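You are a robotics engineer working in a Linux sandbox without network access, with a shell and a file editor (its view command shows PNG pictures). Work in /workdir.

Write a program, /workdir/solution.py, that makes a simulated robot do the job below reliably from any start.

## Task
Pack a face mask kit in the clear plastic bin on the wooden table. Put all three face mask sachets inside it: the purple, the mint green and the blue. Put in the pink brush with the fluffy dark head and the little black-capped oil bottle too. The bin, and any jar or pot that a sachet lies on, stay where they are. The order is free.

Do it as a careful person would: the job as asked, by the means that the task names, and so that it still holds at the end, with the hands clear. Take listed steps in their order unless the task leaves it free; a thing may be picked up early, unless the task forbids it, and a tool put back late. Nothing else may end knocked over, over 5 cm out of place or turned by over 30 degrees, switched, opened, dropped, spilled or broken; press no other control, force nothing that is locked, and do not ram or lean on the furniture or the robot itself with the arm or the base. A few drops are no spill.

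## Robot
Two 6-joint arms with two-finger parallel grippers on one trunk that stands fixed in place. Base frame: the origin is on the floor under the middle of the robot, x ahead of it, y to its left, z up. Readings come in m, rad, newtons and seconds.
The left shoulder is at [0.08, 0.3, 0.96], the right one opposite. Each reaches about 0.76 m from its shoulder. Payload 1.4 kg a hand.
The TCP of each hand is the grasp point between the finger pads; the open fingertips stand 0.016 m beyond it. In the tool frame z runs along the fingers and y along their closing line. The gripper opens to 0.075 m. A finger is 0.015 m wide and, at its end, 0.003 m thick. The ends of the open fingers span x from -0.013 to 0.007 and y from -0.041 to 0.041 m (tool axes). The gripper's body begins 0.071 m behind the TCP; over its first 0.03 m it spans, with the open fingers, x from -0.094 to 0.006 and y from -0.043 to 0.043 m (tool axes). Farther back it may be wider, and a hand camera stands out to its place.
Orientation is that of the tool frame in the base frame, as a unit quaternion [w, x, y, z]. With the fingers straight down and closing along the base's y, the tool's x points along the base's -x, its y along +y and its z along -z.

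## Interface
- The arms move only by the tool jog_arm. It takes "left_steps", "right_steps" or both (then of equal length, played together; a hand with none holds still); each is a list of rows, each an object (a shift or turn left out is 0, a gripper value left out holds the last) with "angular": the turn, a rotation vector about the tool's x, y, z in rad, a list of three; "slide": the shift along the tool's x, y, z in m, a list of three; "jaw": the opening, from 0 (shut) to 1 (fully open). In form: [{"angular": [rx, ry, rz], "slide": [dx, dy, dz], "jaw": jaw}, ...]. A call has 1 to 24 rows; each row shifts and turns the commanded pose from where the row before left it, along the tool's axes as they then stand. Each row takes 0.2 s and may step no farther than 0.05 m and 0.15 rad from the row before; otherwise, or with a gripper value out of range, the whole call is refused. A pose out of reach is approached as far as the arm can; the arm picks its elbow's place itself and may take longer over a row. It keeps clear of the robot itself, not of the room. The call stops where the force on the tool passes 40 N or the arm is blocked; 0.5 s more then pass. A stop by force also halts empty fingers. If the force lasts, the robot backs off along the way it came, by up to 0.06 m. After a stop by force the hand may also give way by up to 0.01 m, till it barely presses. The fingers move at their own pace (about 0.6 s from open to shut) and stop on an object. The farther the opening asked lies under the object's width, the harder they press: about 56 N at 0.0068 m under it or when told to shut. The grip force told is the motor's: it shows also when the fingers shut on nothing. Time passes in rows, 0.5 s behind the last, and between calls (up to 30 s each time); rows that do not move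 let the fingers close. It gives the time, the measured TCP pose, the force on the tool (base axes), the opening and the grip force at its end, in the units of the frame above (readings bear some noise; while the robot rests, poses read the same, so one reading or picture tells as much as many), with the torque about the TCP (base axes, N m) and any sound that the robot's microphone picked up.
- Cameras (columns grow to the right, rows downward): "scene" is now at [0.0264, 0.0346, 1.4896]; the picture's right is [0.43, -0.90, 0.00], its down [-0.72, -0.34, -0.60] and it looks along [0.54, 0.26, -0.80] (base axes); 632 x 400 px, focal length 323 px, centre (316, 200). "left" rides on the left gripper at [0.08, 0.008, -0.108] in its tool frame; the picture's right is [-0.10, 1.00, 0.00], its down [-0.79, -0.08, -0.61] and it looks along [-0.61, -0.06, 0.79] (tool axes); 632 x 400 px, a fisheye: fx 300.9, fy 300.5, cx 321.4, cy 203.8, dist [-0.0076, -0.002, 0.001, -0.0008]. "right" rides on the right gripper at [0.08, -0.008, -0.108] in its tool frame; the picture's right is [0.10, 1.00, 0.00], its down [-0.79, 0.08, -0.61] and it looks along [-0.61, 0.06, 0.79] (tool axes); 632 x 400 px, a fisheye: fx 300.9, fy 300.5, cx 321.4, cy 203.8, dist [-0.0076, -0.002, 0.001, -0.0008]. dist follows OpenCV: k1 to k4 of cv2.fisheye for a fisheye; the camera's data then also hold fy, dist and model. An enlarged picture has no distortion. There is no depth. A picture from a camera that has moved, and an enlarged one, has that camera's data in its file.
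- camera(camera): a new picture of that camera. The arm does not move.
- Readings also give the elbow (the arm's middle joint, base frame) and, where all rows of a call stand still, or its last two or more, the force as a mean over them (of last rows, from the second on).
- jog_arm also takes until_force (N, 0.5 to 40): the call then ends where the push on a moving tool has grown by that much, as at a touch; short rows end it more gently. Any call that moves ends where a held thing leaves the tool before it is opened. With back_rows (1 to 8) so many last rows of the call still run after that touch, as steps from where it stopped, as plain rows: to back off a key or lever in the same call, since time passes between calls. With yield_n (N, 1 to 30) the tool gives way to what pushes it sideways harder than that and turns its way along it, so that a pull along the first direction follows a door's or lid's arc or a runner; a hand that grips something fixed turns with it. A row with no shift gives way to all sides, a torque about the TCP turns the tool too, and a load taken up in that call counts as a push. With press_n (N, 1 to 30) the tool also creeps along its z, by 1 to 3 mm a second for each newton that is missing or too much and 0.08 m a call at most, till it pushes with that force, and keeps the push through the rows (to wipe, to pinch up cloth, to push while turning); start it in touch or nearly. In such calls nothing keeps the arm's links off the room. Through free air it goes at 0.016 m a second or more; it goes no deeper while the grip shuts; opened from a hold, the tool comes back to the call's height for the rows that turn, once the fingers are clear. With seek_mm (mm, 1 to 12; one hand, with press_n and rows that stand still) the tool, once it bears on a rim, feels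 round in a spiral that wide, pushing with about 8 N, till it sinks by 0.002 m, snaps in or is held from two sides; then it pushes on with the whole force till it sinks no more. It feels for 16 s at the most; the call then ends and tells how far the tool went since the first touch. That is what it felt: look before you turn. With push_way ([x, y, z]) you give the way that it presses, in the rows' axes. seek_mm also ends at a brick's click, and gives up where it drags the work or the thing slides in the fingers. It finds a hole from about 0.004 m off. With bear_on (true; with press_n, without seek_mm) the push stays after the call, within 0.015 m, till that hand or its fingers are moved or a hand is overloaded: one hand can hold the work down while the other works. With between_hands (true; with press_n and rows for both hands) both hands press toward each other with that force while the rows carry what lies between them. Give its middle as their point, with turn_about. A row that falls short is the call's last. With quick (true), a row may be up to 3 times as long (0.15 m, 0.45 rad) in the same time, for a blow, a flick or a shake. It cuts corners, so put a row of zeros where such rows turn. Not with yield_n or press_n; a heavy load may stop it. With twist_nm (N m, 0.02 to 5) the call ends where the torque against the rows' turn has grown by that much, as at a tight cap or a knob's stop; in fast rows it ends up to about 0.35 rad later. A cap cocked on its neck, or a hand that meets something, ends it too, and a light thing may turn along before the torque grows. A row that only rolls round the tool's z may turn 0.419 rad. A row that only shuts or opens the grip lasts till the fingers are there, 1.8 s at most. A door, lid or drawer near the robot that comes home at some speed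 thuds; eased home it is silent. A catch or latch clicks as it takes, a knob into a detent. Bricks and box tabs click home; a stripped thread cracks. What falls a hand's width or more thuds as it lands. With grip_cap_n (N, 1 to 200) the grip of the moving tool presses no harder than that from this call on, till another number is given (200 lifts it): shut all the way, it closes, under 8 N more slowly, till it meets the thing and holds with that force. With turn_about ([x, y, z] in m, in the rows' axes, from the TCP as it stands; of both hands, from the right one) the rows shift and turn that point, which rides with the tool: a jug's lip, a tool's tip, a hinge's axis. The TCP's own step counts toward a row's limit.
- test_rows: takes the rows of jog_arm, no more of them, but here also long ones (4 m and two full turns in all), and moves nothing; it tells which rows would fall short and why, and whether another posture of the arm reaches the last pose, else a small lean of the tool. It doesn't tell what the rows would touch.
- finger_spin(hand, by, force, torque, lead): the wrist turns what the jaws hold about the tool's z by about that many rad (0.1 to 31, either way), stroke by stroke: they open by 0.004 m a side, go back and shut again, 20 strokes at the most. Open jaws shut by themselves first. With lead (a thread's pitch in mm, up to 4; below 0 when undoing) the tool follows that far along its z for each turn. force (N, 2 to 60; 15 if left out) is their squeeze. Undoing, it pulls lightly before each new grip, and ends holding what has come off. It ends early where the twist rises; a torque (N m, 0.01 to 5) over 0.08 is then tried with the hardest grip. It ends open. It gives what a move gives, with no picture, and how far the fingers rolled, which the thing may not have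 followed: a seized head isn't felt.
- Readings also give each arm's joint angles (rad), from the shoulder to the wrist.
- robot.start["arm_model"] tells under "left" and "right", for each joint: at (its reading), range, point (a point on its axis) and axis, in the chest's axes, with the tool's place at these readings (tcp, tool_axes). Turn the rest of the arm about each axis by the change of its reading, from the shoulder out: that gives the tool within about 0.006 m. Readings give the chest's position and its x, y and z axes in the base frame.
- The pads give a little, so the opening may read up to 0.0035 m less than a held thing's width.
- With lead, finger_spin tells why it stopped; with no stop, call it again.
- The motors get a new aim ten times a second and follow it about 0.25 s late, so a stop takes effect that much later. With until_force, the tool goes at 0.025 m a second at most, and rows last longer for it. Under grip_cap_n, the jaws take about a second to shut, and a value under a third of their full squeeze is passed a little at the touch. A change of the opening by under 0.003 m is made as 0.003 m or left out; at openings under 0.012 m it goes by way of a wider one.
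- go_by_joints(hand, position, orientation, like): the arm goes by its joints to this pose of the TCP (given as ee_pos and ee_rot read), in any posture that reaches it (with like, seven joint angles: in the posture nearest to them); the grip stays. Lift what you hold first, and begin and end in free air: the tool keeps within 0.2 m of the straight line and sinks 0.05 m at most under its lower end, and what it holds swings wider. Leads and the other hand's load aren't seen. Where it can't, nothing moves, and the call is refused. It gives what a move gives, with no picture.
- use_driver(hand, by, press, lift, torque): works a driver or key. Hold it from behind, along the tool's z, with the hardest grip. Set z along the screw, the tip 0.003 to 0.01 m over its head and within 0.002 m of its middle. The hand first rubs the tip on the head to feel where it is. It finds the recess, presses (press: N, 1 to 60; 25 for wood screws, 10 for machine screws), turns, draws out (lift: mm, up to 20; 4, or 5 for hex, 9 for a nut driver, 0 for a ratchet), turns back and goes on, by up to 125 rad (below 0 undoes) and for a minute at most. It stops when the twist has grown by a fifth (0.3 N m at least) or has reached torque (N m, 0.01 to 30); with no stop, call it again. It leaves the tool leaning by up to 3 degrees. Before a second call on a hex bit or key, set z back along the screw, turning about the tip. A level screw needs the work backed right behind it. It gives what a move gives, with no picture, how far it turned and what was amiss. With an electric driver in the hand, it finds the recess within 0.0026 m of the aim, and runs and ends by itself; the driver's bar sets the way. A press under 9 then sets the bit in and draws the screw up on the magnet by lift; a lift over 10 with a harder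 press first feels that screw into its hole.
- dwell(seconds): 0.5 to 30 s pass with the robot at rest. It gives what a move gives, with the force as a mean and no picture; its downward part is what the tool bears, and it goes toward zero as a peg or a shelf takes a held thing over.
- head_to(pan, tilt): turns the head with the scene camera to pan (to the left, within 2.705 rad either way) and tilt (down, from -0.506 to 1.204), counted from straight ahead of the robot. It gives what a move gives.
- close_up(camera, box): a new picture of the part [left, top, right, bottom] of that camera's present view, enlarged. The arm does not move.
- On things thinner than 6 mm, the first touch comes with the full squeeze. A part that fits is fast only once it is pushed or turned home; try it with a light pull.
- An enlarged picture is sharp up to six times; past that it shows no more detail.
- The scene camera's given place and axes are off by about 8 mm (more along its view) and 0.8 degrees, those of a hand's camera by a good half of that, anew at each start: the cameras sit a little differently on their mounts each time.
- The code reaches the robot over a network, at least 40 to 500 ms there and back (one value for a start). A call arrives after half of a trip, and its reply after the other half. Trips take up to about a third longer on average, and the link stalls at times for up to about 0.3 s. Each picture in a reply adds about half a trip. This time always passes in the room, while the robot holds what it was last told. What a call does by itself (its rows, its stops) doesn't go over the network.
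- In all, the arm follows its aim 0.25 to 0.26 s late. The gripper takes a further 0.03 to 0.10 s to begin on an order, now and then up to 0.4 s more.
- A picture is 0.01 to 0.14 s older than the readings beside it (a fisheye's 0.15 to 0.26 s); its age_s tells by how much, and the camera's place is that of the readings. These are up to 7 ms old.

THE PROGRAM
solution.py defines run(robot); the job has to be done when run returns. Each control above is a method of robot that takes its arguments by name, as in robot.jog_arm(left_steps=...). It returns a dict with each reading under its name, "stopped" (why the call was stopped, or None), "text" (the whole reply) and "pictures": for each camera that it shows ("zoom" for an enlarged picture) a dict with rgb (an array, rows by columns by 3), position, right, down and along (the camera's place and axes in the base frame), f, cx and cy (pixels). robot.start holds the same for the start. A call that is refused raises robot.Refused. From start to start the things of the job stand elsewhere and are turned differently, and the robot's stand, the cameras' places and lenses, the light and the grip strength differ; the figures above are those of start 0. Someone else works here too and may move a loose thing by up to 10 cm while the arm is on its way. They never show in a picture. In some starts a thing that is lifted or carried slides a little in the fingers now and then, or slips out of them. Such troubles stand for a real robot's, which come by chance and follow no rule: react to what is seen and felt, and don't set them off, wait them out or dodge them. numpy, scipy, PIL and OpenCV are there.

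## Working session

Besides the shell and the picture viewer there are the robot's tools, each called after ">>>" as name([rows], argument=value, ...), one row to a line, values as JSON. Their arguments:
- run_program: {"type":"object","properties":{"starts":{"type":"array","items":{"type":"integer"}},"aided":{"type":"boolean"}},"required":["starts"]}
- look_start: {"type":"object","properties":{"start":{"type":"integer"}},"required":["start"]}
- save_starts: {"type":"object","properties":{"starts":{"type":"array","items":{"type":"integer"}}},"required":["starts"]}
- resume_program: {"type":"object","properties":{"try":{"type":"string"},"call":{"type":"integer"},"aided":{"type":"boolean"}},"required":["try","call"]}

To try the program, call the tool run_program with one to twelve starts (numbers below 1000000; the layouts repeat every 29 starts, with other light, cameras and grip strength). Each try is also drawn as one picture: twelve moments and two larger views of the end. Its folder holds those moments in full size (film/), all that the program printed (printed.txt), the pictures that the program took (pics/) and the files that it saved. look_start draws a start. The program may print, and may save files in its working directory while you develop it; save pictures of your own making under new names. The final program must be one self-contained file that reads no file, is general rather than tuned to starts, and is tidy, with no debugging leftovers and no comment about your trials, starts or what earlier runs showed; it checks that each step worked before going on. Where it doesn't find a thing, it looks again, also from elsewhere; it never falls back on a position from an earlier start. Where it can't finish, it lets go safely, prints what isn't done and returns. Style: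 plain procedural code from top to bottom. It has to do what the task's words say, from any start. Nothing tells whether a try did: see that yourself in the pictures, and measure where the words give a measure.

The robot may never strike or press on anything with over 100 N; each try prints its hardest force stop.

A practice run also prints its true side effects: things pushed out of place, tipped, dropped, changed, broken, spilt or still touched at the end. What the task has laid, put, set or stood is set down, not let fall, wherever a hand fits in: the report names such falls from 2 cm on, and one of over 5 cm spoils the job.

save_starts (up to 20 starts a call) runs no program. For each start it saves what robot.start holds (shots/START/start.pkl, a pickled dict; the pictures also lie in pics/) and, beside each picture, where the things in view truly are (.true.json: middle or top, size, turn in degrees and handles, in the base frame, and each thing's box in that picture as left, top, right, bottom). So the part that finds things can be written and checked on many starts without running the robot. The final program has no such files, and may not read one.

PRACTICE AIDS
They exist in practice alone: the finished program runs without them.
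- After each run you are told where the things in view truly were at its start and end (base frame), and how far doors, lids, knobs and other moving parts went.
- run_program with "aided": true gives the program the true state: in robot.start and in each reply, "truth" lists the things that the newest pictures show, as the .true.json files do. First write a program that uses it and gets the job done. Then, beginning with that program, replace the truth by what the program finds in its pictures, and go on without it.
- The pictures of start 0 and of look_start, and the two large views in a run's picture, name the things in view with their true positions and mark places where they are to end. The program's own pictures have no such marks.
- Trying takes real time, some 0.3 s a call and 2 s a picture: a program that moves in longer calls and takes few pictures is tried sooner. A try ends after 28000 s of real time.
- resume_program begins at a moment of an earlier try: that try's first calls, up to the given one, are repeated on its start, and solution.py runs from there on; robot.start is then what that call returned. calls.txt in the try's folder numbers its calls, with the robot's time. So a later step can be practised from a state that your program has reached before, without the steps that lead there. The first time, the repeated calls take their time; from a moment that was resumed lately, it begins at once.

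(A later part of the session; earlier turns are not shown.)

```bash
cd /workdir && cat src/10_head.py src/20_geom.py src/30_move.py src/50_plan.py
```

```text
"""Pack three face mask sachets, a brush and an oil bottle into the clear bin.

The head camera and both arms are first calibrated on the sachets, whose size is known.
Each sachet is pinched by an overhanging end and draped into the bin. The bottle goes
into a corner after the first one, as its weight would crumple a stack of them, and the
brush is laid on top.
"""
import itertools

import cv2
import numpy as np
from scipy.optimize import least_squares, minimize
from scipy.spatial.transform import Rotation

# The things of the job, in the order of packing, and their measures (m).
KIT = {"blue": "blue sachet", "bottle": "oil bottle", "mint": "mint green sachet",
       "purple": "purple sachet", "brush": "brush"}
TABLE = 0.8
SACHET_HALF = (0.079, 0.0575)
SACHET_THICK = 0.005
SACHET_HEIGHTS = (0.856, 0.898)          # lying on a jar, on the pot
SUPPORT_RADIUS = 0.037
BIN_RIM = (0.1012, 0.0718, 0.023)        # half length, half width, corner radius
BIN_FOOT = (0.0942, 0.0638, 0.016)
BIN_TOP = 0.875
BIN_FLOOR = 0.803
BOTTLE_RADIUS = 0.016
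BOTTLE_HEIGHT = 0.083

# The arms (m, rad).
SIDE = {"left": 1.0, "right": -1.0}
LIMITS = np.array([[-2.583, 3.019], [-1.536, 2.059], [0.42, 3.054],
                   [-1.536, 1.536], [0.035, 3.107], [-2.059, 2.059]])
UPPER_ARM, FOREARM, ELBOW_BEND, WRIST, TOOL_Z, TOOL_X = 0.2639, 0.2523, 0.2404, 0.074, 0.1663, 0.0439
PARK = {"left": np.array([-1.3, -0.3, 2.0, 0.6, 1.57, 0.0]),
        "right": np.array([-0.5, -0.3, 2.0, 0.6, 1.57, 0.0])}
FULL_GAP = 0.075
UP = np.array([0.0, 0.0, 1.0])

# What is known of the robot and the table while the job runs.
S = {}


class Failed(Exception):
    """A step did not work."""


# ---------------------------------------------------------------- geometry

def rot(vector):
    return Rotation.from_rotvec(vector).as_matrix()


def rotvec(matrix):
    return Rotation.from_matrix(matrix).as_rotvec()


def heading(yaw):
    return np.stack([np.cos(yaw), np.sin(yaw), 0.0 * np.asarray(yaw)], -1)


def frame(yaw, pitch=0.0):
    """Axes (ahead, left, up) of a direction that dips by pitch."""
    ahead = heading(yaw) * np.cos(pitch) - UP * np.sin(pitch)
    left = heading(yaw + np.pi / 2)
    return np.column_stack([ahead, left, heading(yaw) * np.sin(pitch) + UP * np.cos(pitch)])


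def placed(points, x, y, yaw, z):
    """Points of a flat shape, laid at a place on a level plane."""
    c, s = np.cos(yaw), np.sin(yaw)
    u, v = points[..., 0], points[..., 1]
    return np.stack([x + c * u - s * v, y + s * u + c * v, z + 0.0 * u], -1)


def local(points, x, y, yaw):
    c, s = np.cos(yaw), np.sin(yaw)
    u, v = points[..., 0] - x, points[..., 1] - y
    return c * u + s * v, c * v - s * u


def outline(half_x, half_y, corner, step=0.005):
    """Points on the straight sides of a rounded rectangle, and their outward normals."""
    points, normals = [], []
    for k, (c, s) in enumerate([(1, 0), (0, 1), (-1, 0), (0, -1)]):
        out, along = (half_y, half_x - corner) if k % 2 else (half_x, half_y - corner)
        t = np.linspace(-along, along, int(2 * along / step) + 1)
        points.append(np.column_stack([out * c - t * s, out * s + t * c]))
        normals.append(np.tile([float(c), float(s)], (len(t), 1)))
    return np.vstack(points), np.vstack(normals)


def rect_distance(u, v, half_x, half_y, corner):
    a, b = np.abs(u) - half_x + corner, np.abs(v) - half_y + corner
    return np.hypot(np.maximum(a, 0), np.maximum(b, 0)) + np.minimum(np.maximum(a, b), 0) - corner


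def prism_distance(side, height):
    return np.hypot(np.maximum(side, 0), np.maximum(height, 0)) + np.minimum(np.maximum(side, height), 0)


def segment_distance(points, a, b):
    t = np.clip(((points - a) * (b - a)).sum(-1) / ((b - a) ** 2).sum(-1), 0, 1)
    return np.linalg.norm(points - a - t[..., None] * (b - a), axis=-1)


# ---------------------------------------------------------------- kinematics

def shoulder(hand):
    return np.array([0.06, 0.3 * SIDE[hand], 0.96])


def chain(hand, q):
    """TCP, tool axes, elbow, wrist and the wrist's yaw axis at joint angles q."""
    side, q = SIDE[hand], np.asarray(q, float)
    out, across = heading(-side * q[..., 0]), heading(np.pi / 2 - side * q[..., 0])

    def link(angle):
        return np.sin(angle)[..., None] * out + np.cos(angle)[..., None] * UP

    elbow = shoulder(hand) + 0.02 * out + UPPER_ARM * link(q[..., 1])
    wrist = elbow + FOREARM * link(q[..., 1] + q[..., 2] - ELBOW_BEND)
    dip = q[..., 1] + q[..., 2] + q[..., 3]
    yaw, roll = (side * (q[..., 4] - np.pi / 2))[..., None], (-side * q[..., 5])[..., None]
    axis = link(dip + np.pi / 2)
    z = np.cos(yaw) * link(dip) + np.sin(yaw) * across
    x = np.cos(roll) * axis + np.sin(roll) * np.cross(z, axis)
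    tcp = wrist + WRIST * link(dip) + TOOL_Z * z + TOOL_X * x
    return tcp, np.stack([x, np.cross(z, x), z], -1), elbow, wrist, axis


def true_pose(hand, q):
    """Where the tool really is when the joints read q."""
    fix = S["arm_fix"][hand]
    tcp, axes = chain(hand, q + fix[:6])[:2]
    return tcp + fix[6:9], axes


def solve(hand, tcp, axes):
    """Joint readings that put the tool really at a pose, and their least distance from a limit."""
    side, fix = SIDE[hand], S["arm_fix"][hand]
    x, z = axes[..., 0], axes[..., 2]
    w = tcp - fix[6:9] - TOOL_Z * z - TOOL_X * x - shoulder(hand)
    turn = np.arctan2(w[..., 1], w[..., 0])
    out, across = heading(turn), heading(turn + np.pi / 2)
    dip = np.arctan2((z * out).sum(-1), z[..., 2])
    r = np.hypot(w[..., 0], w[..., 1]) - 0.02 - WRIST * np.sin(dip)
    h = w[..., 2] - WRIST * np.cos(dip)
    stretch = (r * r + h * h - UPPER_ARM ** 2 - FOREARM ** 2) / (2 * UPPER_ARM * FOREARM)
    bend = np.arccos(np.clip(stretch, -1, 1))
    lift = np.arctan2(r, h) - np.arctan2(FOREARM * np.sin(bend), UPPER_ARM + FOREARM * np.cos(bend))
    pitch = (dip - lift - bend - ELBOW_BEND + np.pi) % (2 * np.pi) - np.pi
    axis = np.cos(dip)[..., None] * out - np.sin(dip)[..., None] * UP
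    roll = np.arctan2((np.cross(axis, x) * z).sum(-1), (axis * x).sum(-1))
    yaw = np.arcsin(np.clip((z * across).sum(-1), -1, 1))
    q = np.stack([-side * turn, lift, bend + ELBOW_BEND, pitch, np.pi / 2 + side * yaw, -side * roll], -1) - fix[:6]
    margin = np.minimum(q - LIMITS[:, 0], LIMITS[:, 1] - q).min(-1)
    return q, np.minimum(margin, np.where(np.abs(stretch) > 1, -1.0, 9.0))


# ---------------------------------------------------------------- clearance

def hand_spheres(gap):
    """The gripper as spheres (x, y, z, radius) in the tool frame."""
    depth = [-0.068, -0.056, -0.047, -0.037, -0.017, 0.0, 0.014]
    width = [-0.098, -0.098, -0.07, -0.054, -0.033, -0.018, -0.008]
    thick = [0.028, 0.028, 0.024, 0.019, 0.008, 0.005, 0.003]
    spheres = []
    for z in np.linspace(-0.066, 0.014, 11):
        far = np.interp(z, depth, width)
        for x, s in itertools.product(np.linspace(far, 0.007, int((0.007 - far) / 0.02) + 2), (1, -1)):
            spheres.append([x, s * (gap / 2 + np.interp(z, depth, thick)), z, 0.0])
    for x, y in itertools.product(np.linspace(-0.088, -0.007, 6), (-0.036, 0.0, 0.036)):
        spheres.append([x, y, -0.084, 0.014])
    spheres += [[-0.045, 0, z, 0.032] for z in (-0.11, -0.13, -0.15, -0.17)]
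    spheres += [[x, 0, -0.13, 0.009] for x in (0.0, 0.02, 0.04, 0.06)]
    return np.array(spheres + [[-0.09, 0, -0.108, 0.016], [0.08, 0, -0.122, 0.023]])


def stack_top():
    return BIN_FLOOR + 0.0036 * sum(name in TINTS for name in S["packed"])


def obstacle_distance(points, skip=(), floor=TABLE):
    """Distance of points from the table and the things on it."""
    z = points[..., 2]
    distance = z - floor
    for name, thing in S["things"].items():
        if name in skip:
            continue
        if name == "bin":
            u, v = local(points, *thing)
            taper = 0.1 * np.clip(BIN_TOP - z, 0, None)
            d = prism_distance(np.abs(rect_distance(u, v, *BIN_RIM) + taper) - 0.002, z - BIN_TOP)
        elif name == "brush" or name == "bottle":
            d = np.min([segment_distance(points, a, b) - r for a, b, r in capsules(name, thing)], 0)
        elif name.endswith("support"):
            side = np.hypot(points[..., 0] - thing[0], points[..., 1] - thing[1]) - SUPPORT_RADIUS
            d = prism_distance(side, z - thing[2])
        else:
            side = rect_distance(*local(points, *thing[:3]), *SACHET_HALF, 0.003)
            d = prism_distance(side, np.abs(z - thing[3]) - 0.003)
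        distance = np.minimum(distance, d)
    return distance


def capsules(name, thing):
    """The brush or the bottle, given by its middle and its axis, as capsules."""
    middle, axis = thing
    if name == "brush":
        return [(middle - 0.08 * axis, middle + 0.04 * axis, 0.008),
                (middle + 0.05 * axis, middle + 0.072 * axis, 0.017)]
    return [(middle - 0.028 * axis, middle + 0.028 * axis, BOTTLE_RADIUS)]


def clearance(hand, q, gap, skip=(), tips_free=False):
    """Least distance of the arm from the things, the table and itself, for each row of q."""
    fix = S["arm_fix"][hand]
    tcp, axes, elbow, wrist, axis = chain(hand, q + fix[:6])
    spheres = hand_spheres(gap)
    points = tcp[..., None, :] + np.einsum("...ij,kj->...ki", axes, spheres[:, :3])
    if tips_free:
        points[..., spheres[:, 2] > -0.005, 2] += 0.014
    knuckle = tcp - TOOL_Z * axes[..., 2] - TOOL_X * axes[..., 0]
    links = np.stack([knuckle - 0.04 * axis, (knuckle + wrist) / 2, wrist, (2 * wrist + elbow) / 3], -2)
    radii = np.r_[spheres[:, 3], 0.038, 0.04, 0.048, 0.042]
    room = (obstacle_distance(np.concatenate([points, links], -2) + fix[6:9], skip) - radii).min(-1)
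    foot = shoulder(hand)
    own = np.minimum(segment_distance(points[..., -12:, :], foot, elbow[..., None, :]) - 0.05,
                     segment_distance(points[..., -12:, :], foot, foot - 0.12 * UP) - 0.07)
    return np.minimum(room, (own - spheres[-12:, 3]).min(-1))


def rate(hand, tcp, axes, gap, skip=(), tips_free=False):
    """For candidate paths (one a row): their least clearance and least joint margin."""
    q, margin = solve(hand, tcp, axes)
    margin = margin.min(1)
    margin[np.abs(np.diff(q, axis=1)).max((1, 2), initial=0) > 1.2] = -1
    room = np.full(len(q), -1.0)
    good = np.flatnonzero(margin > 0.02)
    for part in np.array_split(good, len(good) // 100 + 1):
        if len(part):
            room[part] = clearance(hand, q[part], gap, skip, tips_free).min(1)
    return room, margin


def tightness(room, margin):
    """The cost of a small clearance or joint margin."""
    cost = 3 * np.clip(1 - room / 0.014, 0, None) ** 2 + 1.5 * np.clip(1 - margin / 0.2, 0, None) ** 2
    return np.where((room > 0.002) & (margin > 0.02), cost, np.inf)


# ---------------------------------------------------------------- moving

def joints(hand):
    return np.delete(S["reading"][hand + "_joint angles"], 2)


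def tool(hand):
    return true_pose(hand, joints(hand))


def gap_of(hand):
    return S["reading"][hand + "_finger_gap"]


def jog(hand, rows, **options):
    """Play rows on one arm; raises Failed where the robot stops them."""
    for i in range(0, len(rows), 24):
        try:
            S["reading"] = S["robot"].jog_arm(**{hand + "_steps": rows[i:i + 24]}, **options)
        except S["robot"].Refused as refusal:
            raise Failed(f"a move was refused: {refusal}")
        if S["reading"]["stopped"]:
            raise Failed(S["reading"]["stopped"])


def set_gap(hand, gap):
    jog(hand, [{"jaw": float(np.clip(gap / FULL_GAP, 0, 1))}])


def follow(hand, q, speed, **options):
    """Move along a dense list of joint readings, easing in and out."""
    tcp, axes = chain(hand, q)[:2]
    shift = np.linalg.norm(np.diff(tcp, axis=0), axis=1)
    turn = np.linalg.norm(rotvec(axes[:-1].transpose(0, 2, 1) @ axes[1:]), axis=1)
    length = np.r_[0, np.cumsum(np.maximum(shift / (0.2 * speed), turn / 0.125) + 1e-9)]
    pace = np.ones(int(np.ceil(length[-1])))
    if len(pace) > 3:
        pace = np.r_[0.3, 0.7, pace[2:], 0.7, 0.3]
    marks = np.r_[0, np.cumsum(pace)] * length[-1] / pace.sum()
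    tcp, axes = chain(hand, np.column_stack([np.interp(marks, length, joint) for joint in q.T]))[:2]
    jog(hand, [{"slide": (a.T @ (p1 - p0)).tolist(), "angular": rotvec(a.T @ b).tolist()}
               for p0, p1, a, b in zip(tcp, tcp[1:], axes, axes[1:])], **options)


def straight(hand, tcps, axes, speed=0.1, **options):
    """Move the tool on straight lines through true poses."""
    poses = [tool(hand)] + list(zip(np.reshape(tcps, (-1, 3)), np.reshape(axes, (-1, 3, 3))))
    t = np.linspace(0, 1, 21)[1:, None]
    path = [joints(hand)[None]]
    for (p0, a), (p1, b) in zip(poses, poses[1:]):
        path.append(solve(hand, p0 + t * (p1 - p0), a @ rot(t * rotvec(a.T @ b)))[0])
    path = np.clip(np.vstack(path), LIMITS[:, 0] - 0.02, LIMITS[:, 1] + 0.02)
    if np.abs(np.diff(path, axis=0)).max() > 0.4:
        raise Failed("no straight way there")
    follow(hand, path, speed, **options)


def settle(hand, tcp, axes, within=0.002):
    """Take out what the soft joints have left between the tool and its aim."""
    for _ in range(3):
        at, turned = tool(hand)
        if np.linalg.norm(at - tcp) < within and np.linalg.norm(rotvec(turned.T @ axes)) < 0.02:
            break
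        straight(hand, tcp, axes)


def creep_down(hand, tcp):
    """Sink to a pose in ever shorter steps; end early where the load stands on something."""
    for _ in range(20):
        at, turned = tool(hand)
        left = at[2] - tcp[2]
        if left < 0.0007:
            break
        step = np.clip(0.4 * left, 0.0015, 0.008)
        aside = np.clip(0.5 * (tcp - at), -step / 2, step / 2) * [1, 1, 0]
        jog(hand, [{"slide": ((aside - step * UP) @ turned).tolist()}])
        if tool(hand)[0][2] > at[2] - 0.4 * step and S["reading"][hand + "_contact_force"][2] > 5:
            break


def load_points(tcp, axes, load):
    """Points of a carried thing in the room; a sachet's free part droops."""
    if load["name"] not in TINTS:
        return tcp[:, None] + np.einsum("nij,kj->nki", axes, load["points"])
    skew, sign, offset = load["grip"]
    held = axes @ pinch_axes(skew, sign).T
    along, across, face = held[..., 0], held[..., 1], held[..., 2]
    droop = DROOP * np.arctan2(-face[:, 2], -along[:, 2])
    angle = droop[:, None, None] * (1 - (1 - (np.arange(8) + 0.5) / 8) ** 3)[:, None]
    line = np.cumsum(np.cos(angle) * along[:, None] + np.sin(angle) * face[:, None], 1) * FREE_LENGTH / 8
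    return np.concatenate([tcp[:, None] + line + (v - offset) * across[:, None]
                           for v in np.linspace(-SACHET_HALF[1], SACHET_HALF[1], 5)], 1)


def swing(hand, goal, load=None, room=0.03):
    """Go to joint readings on an arc that is high enough to clear everything."""
    start = joints(hand)
    t = np.linspace(0, 1, 41)[:, None]
    gap = gap_of(hand)
    best = (-np.inf, None)
    for rise in np.arange(0, 0.9, 0.06):
        bump = rise * np.minimum(1, 2 * np.sin(np.pi * t)) * np.array([0, 1, 0, 0, 0, 0])
        path = start + (goal - start) * t - bump
        free = clearance(hand, path, gap)
        if load:
            free = np.minimum(free, obstacle_distance(load_points(*true_pose(hand, path), load)).min(1))
        wanted = np.minimum(np.minimum(free[0] + 0.15 * t[:, 0], free[-1] + 0.15 * (1 - t[:, 0])), room)
        best = max(best, ((free - wanted).min() - 0.002 * rise, path), key=lambda option: option[0])
        if best[0] > -0.004:
            break
    follow(hand, best[1], 0.13 if load else 0.22)


def park(hand):
    """Fold the arm to its side, out of the head camera's way."""
    if np.abs(joints(hand) - PARK[hand]).max() > 0.1:
        swing(hand, PARK[hand])


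# ---------------------------------------------------------------- planning for sachets

PINCH_DEPTH = 0.015      # from the sachet's edge to the TCP
PINCH_GAP = 0.034
RELEASE_GAP = 0.016
FREE_LENGTH = 2 * SACHET_HALF[0] - PINCH_DEPTH
DROOP = 0.6


def pinch_axes(skew, sign):
    """Tool axes in the frame (along, across, face) of the sachet's held end."""
    z = heading(skew)
    return np.column_stack([np.cross(sign * UP, z), sign * UP, z])


def hanging(pitch):
    """Points (ahead, up) along a sachet that hangs from a pinch of this pitch."""
    t = (np.arange(8) + 0.5) / 8
    angle = pitch + (np.pi / 2 - pitch) * DROOP * (1 - (1 - t) ** 3)
    return np.cumsum(np.column_stack([np.cos(angle), -np.sin(angle)]), 0) * FREE_LENGTH / 8


def pick_path(sachet, end, pitch, grip):
    """Tool poses: above, before the edge, at the pinch, peeling off, lifted."""
    skew, sign, offset = grip
    level = frame(sachet[2] + end)
    axes = frame(sachet[2] + end, pitch) @ pinch_axes(skew, sign)
    pinch = np.array([sachet[0], sachet[1], sachet[3]]) + level @ [PINCH_DEPTH - SACHET_HALF[0], offset, 0.002]
    back = -0.05 * level @ heading(skew / 2)
    lifted = 0.018 * level[:, 0] + (0.035 - hanging(pitch)[-1, 1]) * UP
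    tcp = pinch + np.array([back + 0.085 * UP, back, 0 * back, 0.006 * level[:, 0] + 0.05 * UP, lifted])
    return tcp, np.array([axes] * len(tcp))


def bottle_corner(end):
    """The signs (ahead, left) of the bin's corner in which the bottle stands, seen from one end; else zeros."""
    if "bottle" in S["things"] and S["things"]["bottle"][1][2] > 0.7 and in_bin(S["things"]["bottle"][0]):
        x, y, yaw = S["things"]["bin"]
        return np.sign(local(S["things"]["bottle"][0], x, y, yaw + end))
    return np.zeros(2)


def lay_path(end, flip, twist, first_pitch, last_pitch, height, grip):
    """Tool poses: over the bin, past the rim, far end on the floor, draping (3), drawn out.

    The hanging end passes the rim twisted, which leaves it more room at both sides.
    """
    skew, sign, offset = grip
    x, y, yaw = S["things"]["bin"]
    floor = stack_top() + 0.003
    ahead, left = bottle_corner(end)
    shift, aside = np.interp(ahead, [-1, 0, 1], [0.013, 0.0, -0.017]), flip * offset - 0.002 * left
    tip = hanging(first_pitch)[-1]
    first = np.array([0.066 + shift - tip[0], floor - tip[1]])
    last = np.array([-0.052 + shift + 0.5 * (height - 0.035), floor + height])
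    steps = [(0.035, twist, -tip[0], z - tip[1], first_pitch) for z in (BIN_TOP + 0.035, BIN_TOP - 0.022)]
    for t in (0.0, 1 / 3, 2 / 3, 1.0):
        u, z = first + (last - first) * [np.sin(t * np.pi / 2), t]
        steps.append((0.0, 0.0, u, z, first_pitch + (last_pitch - first_pitch) * t))
    steps.append((0.0, 0.0, last[0] - 0.006, BIN_TOP + 0.04, last_pitch))
    held = np.diag([1.0, flip, flip]) @ pinch_axes(skew, sign)
    tcp = [[x, y, 0] + pivot * heading(yaw + end) + frame(yaw + end + turn) @ [u, aside, z]
           for pivot, turn, u, z, _ in steps]
    return np.array(tcp), np.array([frame(yaw + end + turn, pitch) @ held for _, turn, _, _, pitch in steps])


def best_lay(hand, grip):
    """The cheapest way to lay a sachet in this grip: its cost and its parameters."""
    def cheapest(ways, part):
        tcp, axes = map(np.array, zip(*[lay_path(*way, grip) for way in ways]))
        cost = tightness(*rate(hand, tcp[:, part], axes[:, part], RELEASE_GAP))
        cost += [1.5 * (flip < 0) + 0.5 * (abs(twist) < 0.6) + 0.3 * (first < 0.7) + 0.3 * abs(last - 1.15)
                 + 40 * (height - heights[0]) + 5 * (bottle_corner(end)[0] > 0)
                 for end, flip, twist, first, last, height in ways]
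        return [(cost[i], ways[i]) for i in np.argsort(cost)]

    heights = (0.044, 0.056) if bottle_corner(0).any() else (0.032, 0.044, 0.056)
    drapes = cheapest(list(itertools.product((0, np.pi), (1, -1), [0.75], np.radians([35, 55]),
                                             np.radians([55, 66, 77]), heights)), slice(2, None))
    ways = []
    for _, (end, flip, _, *drape) in drapes[:10]:
        ahead, left = bottle_corner(end)
        ways += [(end, flip, twist, *drape) for twist in (-0.75, 0.75, -0.45, 0.45) if ahead <= 0 or twist * left > 0]
    return cheapest(ways, slice(None))[0]


def plan_sachet(name, limit=np.inf):
    """The hand, the grip and the way of picking with which a sachet is best taken and laid."""
    sachet = S["things"][name]
    grips = list(itertools.product(np.radians([-45, -30, -15, 0, 15, 30, 45]), (1, -1),
                                   (-0.03, -0.015, 0.0, 0.015, 0.03)))
    picks = list(itertools.product((0, np.pi), np.radians([13, 19, 25, 31, 37, 43])))
    tcp, axes = map(np.array, zip(*[pick_path(sachet, *pick, grip) for grip in grips for pick in picks]))
    effort = np.array([(skew / 0.7) ** 2 + 0.5 * (offset / 0.03) ** 2 + 1.2 * ((pitch - 0.22) / 0.4) ** 2
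                       for skew, _, offset in grips for _, pitch in picks])
    options = []
    for hand in SIDE:
        room, margin = rate(hand, tcp, axes, PINCH_GAP, skip=(name, name + " support"))
        cost = (tightness(room, margin) + effort).reshape(len(grips), -1)
        options += [(row.min(), hand, grip, picks[row.argmin()]) for grip, row in zip(grips, cost)]
    best = (limit, None, None, None)
    for cost, hand, grip, pick in sorted(options, key=lambda option: option[0]):
        if cost + 0.4 >= best[0]:
            break
        best = min(best, (cost + best_lay(hand, grip)[0], hand, grip, pick), key=lambda option: option[0])
    return best
```

```bash
cd /workdir && cat src/40_see.py
```

```text
# ---------------------------------------------------------------- cameras

# Colours as (log red/green, log blue/green).
TINTS = {"blue": np.array([-0.165, 0.23]), "mint": np.array([-0.18, 0.0]), "purple": np.array([0.125, 0.215])}
GREY = np.array([-0.06, 0.01])
WOOD = np.array([0.053, -0.285])
PINK = np.array([0.34, 0.18])
SACHET_EDGE, SACHET_NORMAL = outline(*SACHET_HALF, 0.012)


def project(cam, points):
    d = points - cam["position"]
    x, y, z = d @ cam["right"], d @ cam["down"], d @ cam["along"]
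    if "dist" in cam:
        r = np.hypot(x, y) + 1e-9
        angle = np.arctan2(r, z)
        scale = angle * np.polyval(np.r_[cam["dist"][::-1], 1], angle ** 2) / r
    else:
        scale = 1 / np.maximum(z, 1e-3)
    return np.stack([cam["cx"] + cam["f"] * x * scale, cam["cy"] + cam.get("fy", cam["f"]) * y * scale], -1)


def rays(cam, pixels):
    x = (pixels[..., 0] - cam["cx"]) / cam["f"]
    y = (pixels[..., 1] - cam["cy"]) / cam.get("fy", cam["f"])
    z = np.ones_like(x)
    if "dist" in cam:
        angle = r = np.hypot(x, y) + 1e-9
        for _ in range(4):
            angle = r / np.polyval(np.r_[cam["dist"][::-1], 1], angle ** 2)
        x, y, z = x * np.sin(angle) / r, y * np.sin(angle) / r, np.cos(angle)
    d = np.stack([x, y, z], -1) @ np.array([cam["right"], cam["down"], cam["along"]])
    return d / np.linalg.norm(d, axis=-1, keepdims=True)


def on_plane(cam, pixels, z):
    d = rays(cam, np.asarray(pixels, float))
    return cam["position"] + d * ((z - cam["position"][2]) / np.minimum(d[..., 2], -1e-3))[..., None]


def read_at(image, pixels):
    flat = pixels.reshape(-1 if pixels.ndim > 2 else 1, pixels.shape[-2], 2).astype(np.float32)
    return cv2.remap(image, flat[..., 0], flat[..., 1], cv2.INTER_LINEAR).reshape(pixels.shape[:-1] + image.shape[2:])


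def shifted(cam, shift, turn, about):
    return dict(cam, position=about + shift + turn @ (cam["position"] - about),
                **{axis: turn @ cam[axis] for axis in ("right", "down", "along")})


def remounted(cam, fix):
    """The camera moved by a shift and a turn that are given in its own axes."""
    axes = np.column_stack([cam["right"], cam["down"], cam["along"]])
    return shifted(cam, axes @ fix[:3], rot(axes @ fix[3:]), cam["position"])


def arm_corrected(hand, cam, q, fix):
    """A hand camera where it really is: fix holds joint offsets, a shift and the mount's error."""
    (p0, p1), (a, b) = chain(hand, np.array([q, q + fix[:6]]))[:2]
    return shifted(remounted(cam, fix[9:]), p1 - p0 + fix[6:9], b @ a.T, p0)


def colour_cast(tints):
    """The shift of colours that best explains a wide picture's grey room and wooden table."""
    edges = np.arange(-0.35, 0.351, 0.005), np.arange(-0.22, 0.221, 0.005)
    votes = sum(weight * np.sqrt(cv2.GaussianBlur(np.histogram2d(*(tints - colour).T, edges)[0], (0, 0), 6))
                for colour, weight in ((GREY, 1.0), (WOOD, 0.7)))
    return np.array([edge[i] + 0.0025 for edge, i in zip(edges, np.unravel_index(votes.argmax(), votes.shape))])


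def developed(picture, camera):
    """A picture with its brightness and its colours, freed of the camera's cast."""
    cam = dict(picture)
    logs = np.log(cv2.GaussianBlur(cam["rgb"].astype(np.float32), (0, 0), 1.2) + 1)
    tint = logs[..., [0, 2]] - logs[..., 1:2]
    cam["light"] = np.exp(logs).mean(2)
    if camera not in S["cast"]:
        S["cast"][camera] = colour_cast(tint[cam["light"] > 30])
    cam["tint"] = (tint - S["cast"][camera]).astype(np.float32)
    cam["free"] = np.ones(cam["light"].shape, np.uint8)
    return cam


def aim_head(point):
    """Turn the head to a point, unless it looks there already, and keep its wide picture."""
    d = np.asarray(point) - [0.0, 0.0, 1.49]
    aim = float(np.arctan2(d[1], d[0])), float(np.clip(np.arctan2(-d[2], np.hypot(d[0], d[1])), 0.3, 1.15))
    if aim != S["head"]:
        S["head"] = aim
        S["robot"].head_to(pan=aim[0], tilt=aim[1])
        S["view"] = developed(S["robot"].camera(camera="scene")["pictures"]["scene"], "scene")


def zoom(point, half, raw=False):
    """An enlarged head picture that reaches half (m) above and below a point."""
    for turned in (False, True):
        view = S["view"]
        height, width = view["light"].shape
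        u, v = project(view, np.asarray(point))
        b = max(half * view["f"] / max((point - view["position"]) @ view["along"], 0.2), height / 12)
        a = b * width / height
        if turned or (0.8 * b < u < width - 0.8 * b and 0.8 * b < v < height - 0.8 * b):
            break
        aim_head(point)
    a, b = min(a, width / 2), min(b, height / 2)
    u, v = np.clip(u, a, width - a), np.clip(v, b, height - b)
    box = [int(u - a), int(v - b), int(u + a), int(v + b)]
    cam = developed(S["robot"].close_up(camera="scene", box=box)["pictures"]["zoom"], "scene")
    return cam if raw else remounted(cam, S["head_fix"])


def hand_picture(hand, raw=False):
    """A picture of the hand's camera at rest, with the gripper and the lens's rim masked."""
    S["reading"] = S["robot"].dwell(seconds=0.5)
    cam = developed(S["robot"].camera(camera=hand)["pictures"][hand], hand)
    tcp, axes = chain(hand, joints(hand))[:2]
    spheres = hand_spheres(gap_of(hand))
    for side in (1, -1):
        finger = spheres[(spheres[:, 3] == 0) & (side * spheres[:, 1] > 0), :3]
        inner = finger * [1, 0, 1] + [0, side * gap_of(hand) / 2, 0]
        pixels = project(cam, tcp + np.vstack([finger, inner]) @ axes.T)
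        cv2.fillConvexPoly(cam["free"], cv2.convexHull(pixels.astype(np.int32)), 0)
    body = np.array(list(itertools.product((0.007, -0.1), (-0.05, 0.0, 0.05), (-0.068, -0.1))))
    cv2.fillConvexPoly(cam["free"], cv2.convexHull(project(cam, tcp + body @ axes.T).astype(np.int32)), 0)
    v, u = np.indices(cam["free"].shape)
    cam["free"][rays(cam, np.dstack([u, v])) @ cam["along"] < 0.5] = 0
    cam["free"] = cv2.erode(cam["free"], np.ones((25, 25), np.uint8))
    return cam if raw else arm_corrected(hand, cam, joints(hand), S["arm_fix"][hand])


def blobs(mask, least=20):
    """The pixel lists of a mask's connected parts, the largest first."""
    count, labels, stats, _ = cv2.connectedComponentsWithStats(mask.astype(np.uint8))
    order = sorted(range(1, count), key=lambda i: -stats[i, cv2.CC_STAT_AREA])
    return [np.argwhere(labels == i)[:, ::-1] for i in order[:40] if stats[i, cv2.CC_STAT_AREA] >= least]


def opened(mask, size=3):
    return cv2.morphologyEx(mask.astype(np.uint8), cv2.MORPH_OPEN, np.ones((size, size), np.uint8))


def in_reach(point):
    return 0.2 < point[0] < 0.95 and min(np.linalg.norm((point - shoulder(hand))[:2]) for hand in SIDE) < 0.85


# ---------------------------------------------------------------- seeing sachets

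def colour_map(cam, name):
    """From 0 to 1: how much more a pixel looks like this sachet than like anything else."""
    others = [tint for key, tint in TINTS.items() if key != name] + [GREY, WOOD, (GREY + WOOD) / 2, PINK]
    own = np.linalg.norm(cam["tint"] - TINTS[name], axis=2)
    other = np.min([np.linalg.norm(cam["tint"] - tint, axis=2) for tint in others], 0)
    value = np.clip(0.5 + (other - own) / 0.08, 0, 1) * np.clip((0.25 - own) / 0.05, 0, 1)
    return (value * (cam["light"] > 20)).astype(np.float32)


def sachet_edges(cam, inside, sachet, reach):
    """Look for the sachet's edge across its expected outline: indices, pixels found, normals."""
    expected = project(cam, placed(SACHET_EDGE, *sachet))
    along = project(cam, placed(SACHET_EDGE + 0.002 * SACHET_NORMAL[:, ::-1] * [1, -1], *sachet)) - expected
    along /= np.linalg.norm(along, axis=1, keepdims=True) + 1e-9
    normal = along[:, ::-1] * [1, -1]
    outward = project(cam, placed(SACHET_EDGE + 0.002 * SACHET_NORMAL, *sachet)) - expected
    normal *= np.sign((normal * outward).sum(1))[:, None]
    steps = np.arange(-reach - 4, reach + 4.1, 0.5)
    across = expected[:, None] + steps[:, None] * normal[:, None]
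    colour, within = [np.mean([read_at(image, across + k * along[:, None]) for k in range(-2, 3)], 0)
                      for image in (cam["rgb"].astype(np.float32), inside)]
    slope = np.linalg.norm(cv2.filter2D(colour, -1, np.float32([[-1, -2, -3, -3, -2, 0, 2, 3, 3, 2, 1]])), axis=2)
    leaving = within[:, 1:-15] - within[:, 15:-1]
    rows = np.arange(len(expected))
    j = (slope[:, 8:-8] * np.clip(leaving, 0, 1)).argmax(1)
    good = leaving[rows, j] > 0.35
    j += 8
    for _ in range(3):
        j += np.argmax([slope[rows, j - 1], slope[rows, j], slope[rows, j + 1]], 0) - 1
    a, b, c = slope[rows, j - 1], slope[rows, j], slope[rows, j + 1]
    offset = steps[j] + 0.5 * np.clip(0.5 * (a - c) / np.minimum(a - 2 * b + c, -1e-6), -1, 1)
    found = expected + offset[:, None] * normal
    good &= read_at(cv2.erode(cam["free"], np.ones((9, 9), np.uint8), borderValue=0), found) > 0
    return np.flatnonzero(good), found[good], normal[good]


def edge_misfit(cam, sachet, edges):
    index, found, normal = edges
    return ((project(cam, placed(SACHET_EDGE[index], *sachet)) - found) * normal).sum(1)


def fit_sachet(cam, name, guess, height_play):
    """Fit the sachet's outline: (x, y, yaw, z), the share of the outline that fits, the edges."""
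    inside = colour_map(cam, name)
    pose, play = np.array(guess, float), np.array([0.05, 0.05, 0.5, height_play])
    for reach in (20, 8, 3, 2):
        edges = sachet_edges(cam, inside, pose, reach)
        fit = least_squares(lambda p: np.r_[edge_misfit(cam, p, edges), (p - guess) / play], pose,
                            loss="soft_l1" if reach > 8 else "cauchy", f_scale=max(reach / 4, 0.7),
                            x_scale=[0.01, 0.01, 0.1, min(height_play, 0.01)])
        pose = fit.x
    return pose, (np.abs(fit.fun[:-4]) < 1.5).sum() / len(SACHET_EDGE), edges


def sachet_guesses(cam, name, z):
    """Rough poses of the patches in this sachet's colour, the likeliest first."""
    guesses = []
    mask = cv2.morphologyEx(opened(colour_map(cam, name) * cam["free"] > 0.5), cv2.MORPH_CLOSE, np.ones((5, 5)))
    for pixels in blobs(mask, 60):
        points = on_plane(cam, pixels, z)
        (x, y), (a, b), angle = cv2.minAreaRect(points[:, :2].astype(np.float32))
        misfit = abs(np.log((max(a, b) + 1e-6) / 0.158)) + abs(np.log((min(a, b) + 1e-6) / 0.115))
        if misfit < 1.2 and in_reach(np.array([x, y, z])):
            guesses.append((misfit, np.array([x, y, np.radians(angle + 90 * (b > a)), z])))
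    return [pose for _, pose in sorted(guesses, key=lambda guess: guess[0])]


def find_sachet(name, cam, raw=False):
    """Find a sachet in a wide picture and measure it in an enlarged one: pose, picture, edges."""
    z = np.mean(SACHET_HEIGHTS)
    for rough in sachet_guesses(cam, name, z)[:3]:
        close = zoom(rough[[0, 1, 3]], 0.11, raw)
        for guess in sachet_guesses(close, name, z)[:1]:
            pose, share, edges = fit_sachet(close, name, guess, 0.1)
            if share > 0.6 and TABLE - 0.04 < pose[3] < TABLE + 0.15:
                return pose, close, edges
    return None


# ---------------------------------------------------------------- calibration

def calibrate_head(sightings):
    """Fit the head camera's mount and the sachets' poses to the sachets' known size and heights."""
    start = np.array([seen[0][0] for seen in sightings.values()])
    spread = np.array([0.005, 0.005, 0.008, 0.01, 0.01, 0.01])

    def fit(poses, height_play):
        def misfit(x):
            now = x[6:].reshape(-1, 4)
            parts = [edge_misfit(remounted(cam, x[:6]), pose, edges)
                     for pose, seen in zip(now, sightings.values()) for _, cam, edges in seen]
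            return np.concatenate(parts + [0.3 * x[:6] / spread, (now[:, 3] - poses[:, 3]) / height_play])
        return least_squares(misfit, np.r_[np.zeros(6), poses.ravel()], loss="soft_l1", f_scale=0.5, x_scale=0.01).x

    poses = fit(start, 1.0)[6:].reshape(-1, 4)
    levels = np.array(SACHET_HEIGHTS + (TABLE + SACHET_THICK / 2,))
    common = min(np.arange(-0.03, 0.03, 0.001),
                 key=lambda dz: np.abs(poses[:, 3:] + dz - levels).min(1).sum() + 0.3 * abs(dz))
    poses[:, 3] = levels[np.abs(poses[:, 3:] + common - levels).argmin(1)]
    x = fit(poses, 1e-5)
    S["head_fix"] = x[:6]
    for name, pose in zip(sightings, x[6:].reshape(-1, 4)):
        S["things"][name] = pose
        if pose[3] > TABLE + 0.02:
            S["things"][name + " support"] = pose[[0, 1, 3]] - 0.003 * UP


def match_sachets(hand, raw):
    """Match the known sachets' outlines in a hand picture whose camera may be degrees off."""
    cam = arm_corrected(hand, raw, joints(hand), S["arm_fix"][hand])
    tcp = tool(hand)[0]
    sachets = {name: S["things"][name] for name in TINTS if name in S["things"]}
    maps = {name: colour_map(cam, name) * cam["free"] for name in sachets}

    def moved(x):
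        return shifted(cam, x[:3], rot(x[3:]), tcp)

    def overlap(x):
        trial = moved(x)
        return sum(read_at(maps[name], project(trial, placed(SACHET_EDGE + d * SACHET_NORMAL, *pose))).sum() * sign
                   for name, pose in sachets.items() for d, sign in ((-0.006, 1), (-0.02, 1), (0.006, -1)))

    turns = np.arange(-0.15, 0.151, 0.015)
    x = max((np.r_[0, 0, 0, a * cam["right"] + b * cam["down"]] for a in turns for b in turns), key=overlap)
    for reach in (12, 6, 3, 2):
        seen = [(pose, sachet_edges(moved(x), maps[name], pose, reach)) for name, pose in sachets.items()]
        seen = [(pose, edges) for pose, edges in seen if len(edges[0]) > 25]
        if not seen:
            break
        x = least_squares(lambda x: np.concatenate([edge_misfit(moved(x), *pair) for pair in seen]
                                                   + [x[:3] / 0.03, x[3:] / 0.15]),
                          x, loss="cauchy", f_scale=max(reach / 4, 0.7), x_scale=[0.01] * 3 + [0.05] * 3).x
    return seen


def fit_arm(hand):
    """Fit joint offsets, shift and camera mount to all of this arm's views; gives the median misfit."""
    spread = np.array([0.02, 0.03, 0.03, 0.08, 0.04, 0.05] + [0.02] * 3 + [0.003, 0.003, 0.005] + [0.006] * 3)

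    def misfit(x):
        parts = [x]
        for raw, q, seen in S["views"][hand]:
            cam = arm_corrected(hand, raw, q, x * spread)
            parts += [edge_misfit(cam, *pair)[::3] for pair in seen]
        return np.concatenate(parts)

    x = least_squares(misfit, S["arm_fix"][hand] / spread, loss="soft_l1", f_scale=2.0, max_nfev=15).x
    fit = least_squares(misfit, x, loss="cauchy", f_scale=1.5, max_nfev=15)
    S["arm_fix"][hand] = fit.x * spread
    return np.median(np.abs(fit.fun[len(spread):]))


def viewing_postures(hand, count, rng):
    """Joint readings, as unlike each other as can be, from which the hand camera sees a sachet."""
    targets = np.array([S["things"][name][[0, 1, 3]] for name in TINTS if name in S["things"]])
    n = 4000
    axes = rot(rng.uniform(-1.3, 1.3, (n, 1)) * UP) @ rot(rng.uniform(1.85, np.pi, (n, 1)) * [0, 1, 0]) \
        @ rot(rng.uniform(-np.pi, np.pi, (n, 1)) * UP)
    look = np.einsum("nij,nj->ni", axes, np.column_stack([np.full(n, -0.28), rng.uniform(-0.4, 0.4, n), np.ones(n)]))
    look /= np.linalg.norm(look, axis=1, keepdims=True)
    tcp = targets[rng.integers(len(targets), size=n)] - look * rng.uniform(0.23, 0.3, (n, 1)) - axes @ [0.08, 0, -0.108]
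    q, margin = solve(hand, tcp, axes)
    spheres = hand_spheres(FULL_GAP)
    lowest = (tcp[:, 2:] + axes[:, 2] @ spheres[:, :3].T - spheres[:, 3]).min(1)
    q = q[(margin > 0.12) & (look[:, 2] < -0.55) & (lowest > SACHET_HEIGHTS[1] + 0.04) & (tcp[:, 2] < 1.08)]
    chosen = []
    for _ in range(min(count, len(q))):
        apart = np.min([np.linalg.norm((q - other) * [1.5, 1.5, 1, 1, 1, 0.5], axis=1)
                        for other in chosen or [q.mean(0)]], 0)
        chosen.append(q[apart.argmax()])
    return chosen


def calibrate_arm(hand):
    """Look at the sachets from many postures until the arm's errors are known."""
    rng = np.random.default_rng(0)
    for count in (8, 5, 5):
        postures = viewing_postures(hand, count, rng)
        while postures:
            nearest = np.argmin([np.abs(q - joints(hand)).max() for q in postures])
            swing(hand, postures.pop(nearest), room=0.04)
            raw = hand_picture(hand, raw=True)
            seen = match_sachets(hand, raw)
            if seen:
                S["views"][hand].append((raw, joints(hand), seen))
        if len(S["views"][hand]) >= 6 and fit_arm(hand) < 1.2:
            return
    raise Failed(f"the {hand} arm could not be calibrated")


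# ---------------------------------------------------------------- seeing the bin

def ridge_maps(cam):
    """Second derivatives of the picture, scaled so that the bin's thin dark lines stand out."""
    red = cam["rgb"][..., 0].astype(np.float32)
    sigma = max(0.9, 0.0016 * cam["f"] / 0.8)
    smooth = cv2.GaussianBlur(red, (0, 0), sigma) / (cv2.GaussianBlur(red, (0, 0), 8 * sigma) + 5)
    return np.dstack([cv2.Sobel(smooth, -1, *order, ksize=3) * sigma ** 2 / 4 for order in ((2, 0), (1, 1), (0, 2))])


def plane_ridges(cam, maps, points):
    """At points of a level plane: quadratic forms that give the curvature across a line of any heading."""
    pixels = project(cam, points)
    (xu, xv), (yu, yv) = [np.moveaxis(project(cam, points + d) - pixels, -1, 0) for d in 0.002 * np.eye(3)[:2]]
    uu, uv, vv = np.moveaxis(read_at(maps, pixels), -1, 0)
    pairs = ((xu, xv, xu, xv), (xu, xv, yu, yv), (yu, yv, yu, yv))
    curve = [uu * av * bv - uv * (au * bv + av * bu) + vv * au * bu for au, av, bu, bv in pairs]
    return np.float32(curve), np.float32([au * bu + av * bv for au, av, bu, bv in pairs])


def line_strength(curve, metric, yaw):
    """From -1 to 1: how much of a dark line runs through each point in this heading."""
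    mix = np.float32([np.cos(yaw) ** 2, np.sin(2 * yaw), np.sin(yaw) ** 2])
    bent, scale = [sum(part * weight for part, weight in zip(form, mix)) for form in (curve, metric)]
    return np.tanh(bent / (0.03 * scale + 1e-9))


def bin_lines(cam, maps, pose):
    """The line strength on the rim's four sides, on its four corners and on the foot's four sides."""
    def strength(points, turn, z):
        return line_strength(*plane_ridges(cam, maps, placed(points, *pose, z)), pose[2] + turn)

    def sides(shape, z):
        points, normals = outline(*shape, 0.004)
        lines = strength(points, np.pi / 2 * normals[:, 0], z)
        return [lines[(normals == side).all(1)].mean() for side in ((1, 0), (0, 1), (-1, 0), (0, -1))]

    angles = (np.arange(4)[:, None] + np.linspace(0.1, 0.9, 7)) * np.pi / 2
    out = heading(angles)[..., :2]
    arcs = np.sign(out) * (np.array(BIN_RIM[:2]) - BIN_RIM[2]) + BIN_RIM[2] * out
    corners = strength(arcs, angles + np.pi / 2, BIN_TOP - 0.001).mean(1)
    return np.array([sides(BIN_RIM, BIN_TOP - 0.001), corners, sides(BIN_FOOT, TABLE + 0.0015)])


def bin_votes(levels, turned, yaw, step):
    """For each cell of a grid that is turned by yaw: how well a bin with its middle there meets dark lines."""
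    score = 0
    for (half_x, half_y, corner), weight, forms in levels:
        for axis, (half, length) in enumerate(((half_y, half_x), (half_x, half_y))):
            line = read_at(line_strength(*forms, yaw + axis * np.pi / 2), turned)
            size = 2 * int((length - corner) / step) + 1
            line = cv2.blur(cv2.dilate(line, np.ones((1, 2) if axis else (2, 1))), (1, size) if axis else (size, 1))
            a, b = [np.roll(line, sign * round(half / step), axis) for sign in (1, -1)]
            score = score + weight * (a + b + np.minimum(a, b))
    along, across = np.round((np.array(BIN_RIM[:2]) - 0.3 * BIN_RIM[2]) / step).astype(int)
    for slant in (1, -1):
        line = cv2.dilate(read_at(line_strength(*levels[0][2], yaw - slant * np.pi / 4), turned), np.ones((3, 3)))
        line = cv2.filter2D(line, -1, np.eye(5)[::-slant] / 5)
        score = score + sum(np.roll(line, (sign * slant * across, sign * along), (0, 1)) for sign in (1, -1))
    return score


def search_bin(cam, middle, radius, yaws):
    """The best fit of the bin's rim and foot round a place: its pose and the strength of its lines."""
    maps, step = ridge_maps(cam), 0.002
    cells = np.arange(-radius - 0.11, radius + 0.11, step)
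    grid = np.dstack(np.meshgrid(cells, cells))
    levels = [(shape, weight, plane_ridges(cam, maps, placed(grid, middle[0], middle[1], 0, z)))
              for shape, z, weight in ((BIN_RIM, BIN_TOP - 0.001, 1), (BIN_FOOT, TABLE + 0.0015, 0.3))]
    found = []
    for yaw in yaws:
        turned = (placed(grid, -cells[0], -cells[0], yaw, 0)[..., :2] / step).astype(np.float32)
        score = np.where(np.hypot(grid[..., 0], grid[..., 1]) > radius, -9, bin_votes(levels, turned, yaw, step))
        best = np.unravel_index(score.argmax(), score.shape)
        found.append((score[best], np.r_[placed(grid[best], middle[0], middle[1], yaw, 0)[:2], yaw]))
    simplex = np.vstack([np.zeros(3), np.diag([0.002, 0.002, 0.02])])
    fits = [minimize(lambda p: -bin_lines(cam, maps, p).sum(1) @ [1, 0.7, 0.3], pose, method="Nelder-Mead",
                     options={"initial_simplex": pose + simplex, "xatol": 2e-4, "fatol": 1e-3})
            for _, pose in sorted(found, key=lambda pair: -pair[0])[:3]]
    pose = min(fits, key=lambda fit: fit.fun).x
    return pose, bin_lines(cam, maps, pose)


def find_bin(cam):
    """Find the bin in a wide picture and measure it in an enlarged one."""
    middle = on_plane(cam, np.array(cam["light"].shape[::-1]) / 2, BIN_TOP)
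    rough = search_bin(cam, middle, 0.36, np.radians(np.arange(0, 180, 3)))[0]
    return measure_bin(rough)


def measure_bin(rough):
    """The bin's pose and the enlarged picture that shows it, if it is near this rough pose."""
    close = zoom(np.r_[rough[:2], TABLE + 0.04], 0.15)
    pose, lines = search_bin(close, rough, 0.03, rough[2] + np.radians(np.arange(-12, 13, 2)))
    return (pose, close) if np.sort(lines[:2].ravel())[2:].mean() > 0.7 else None
```

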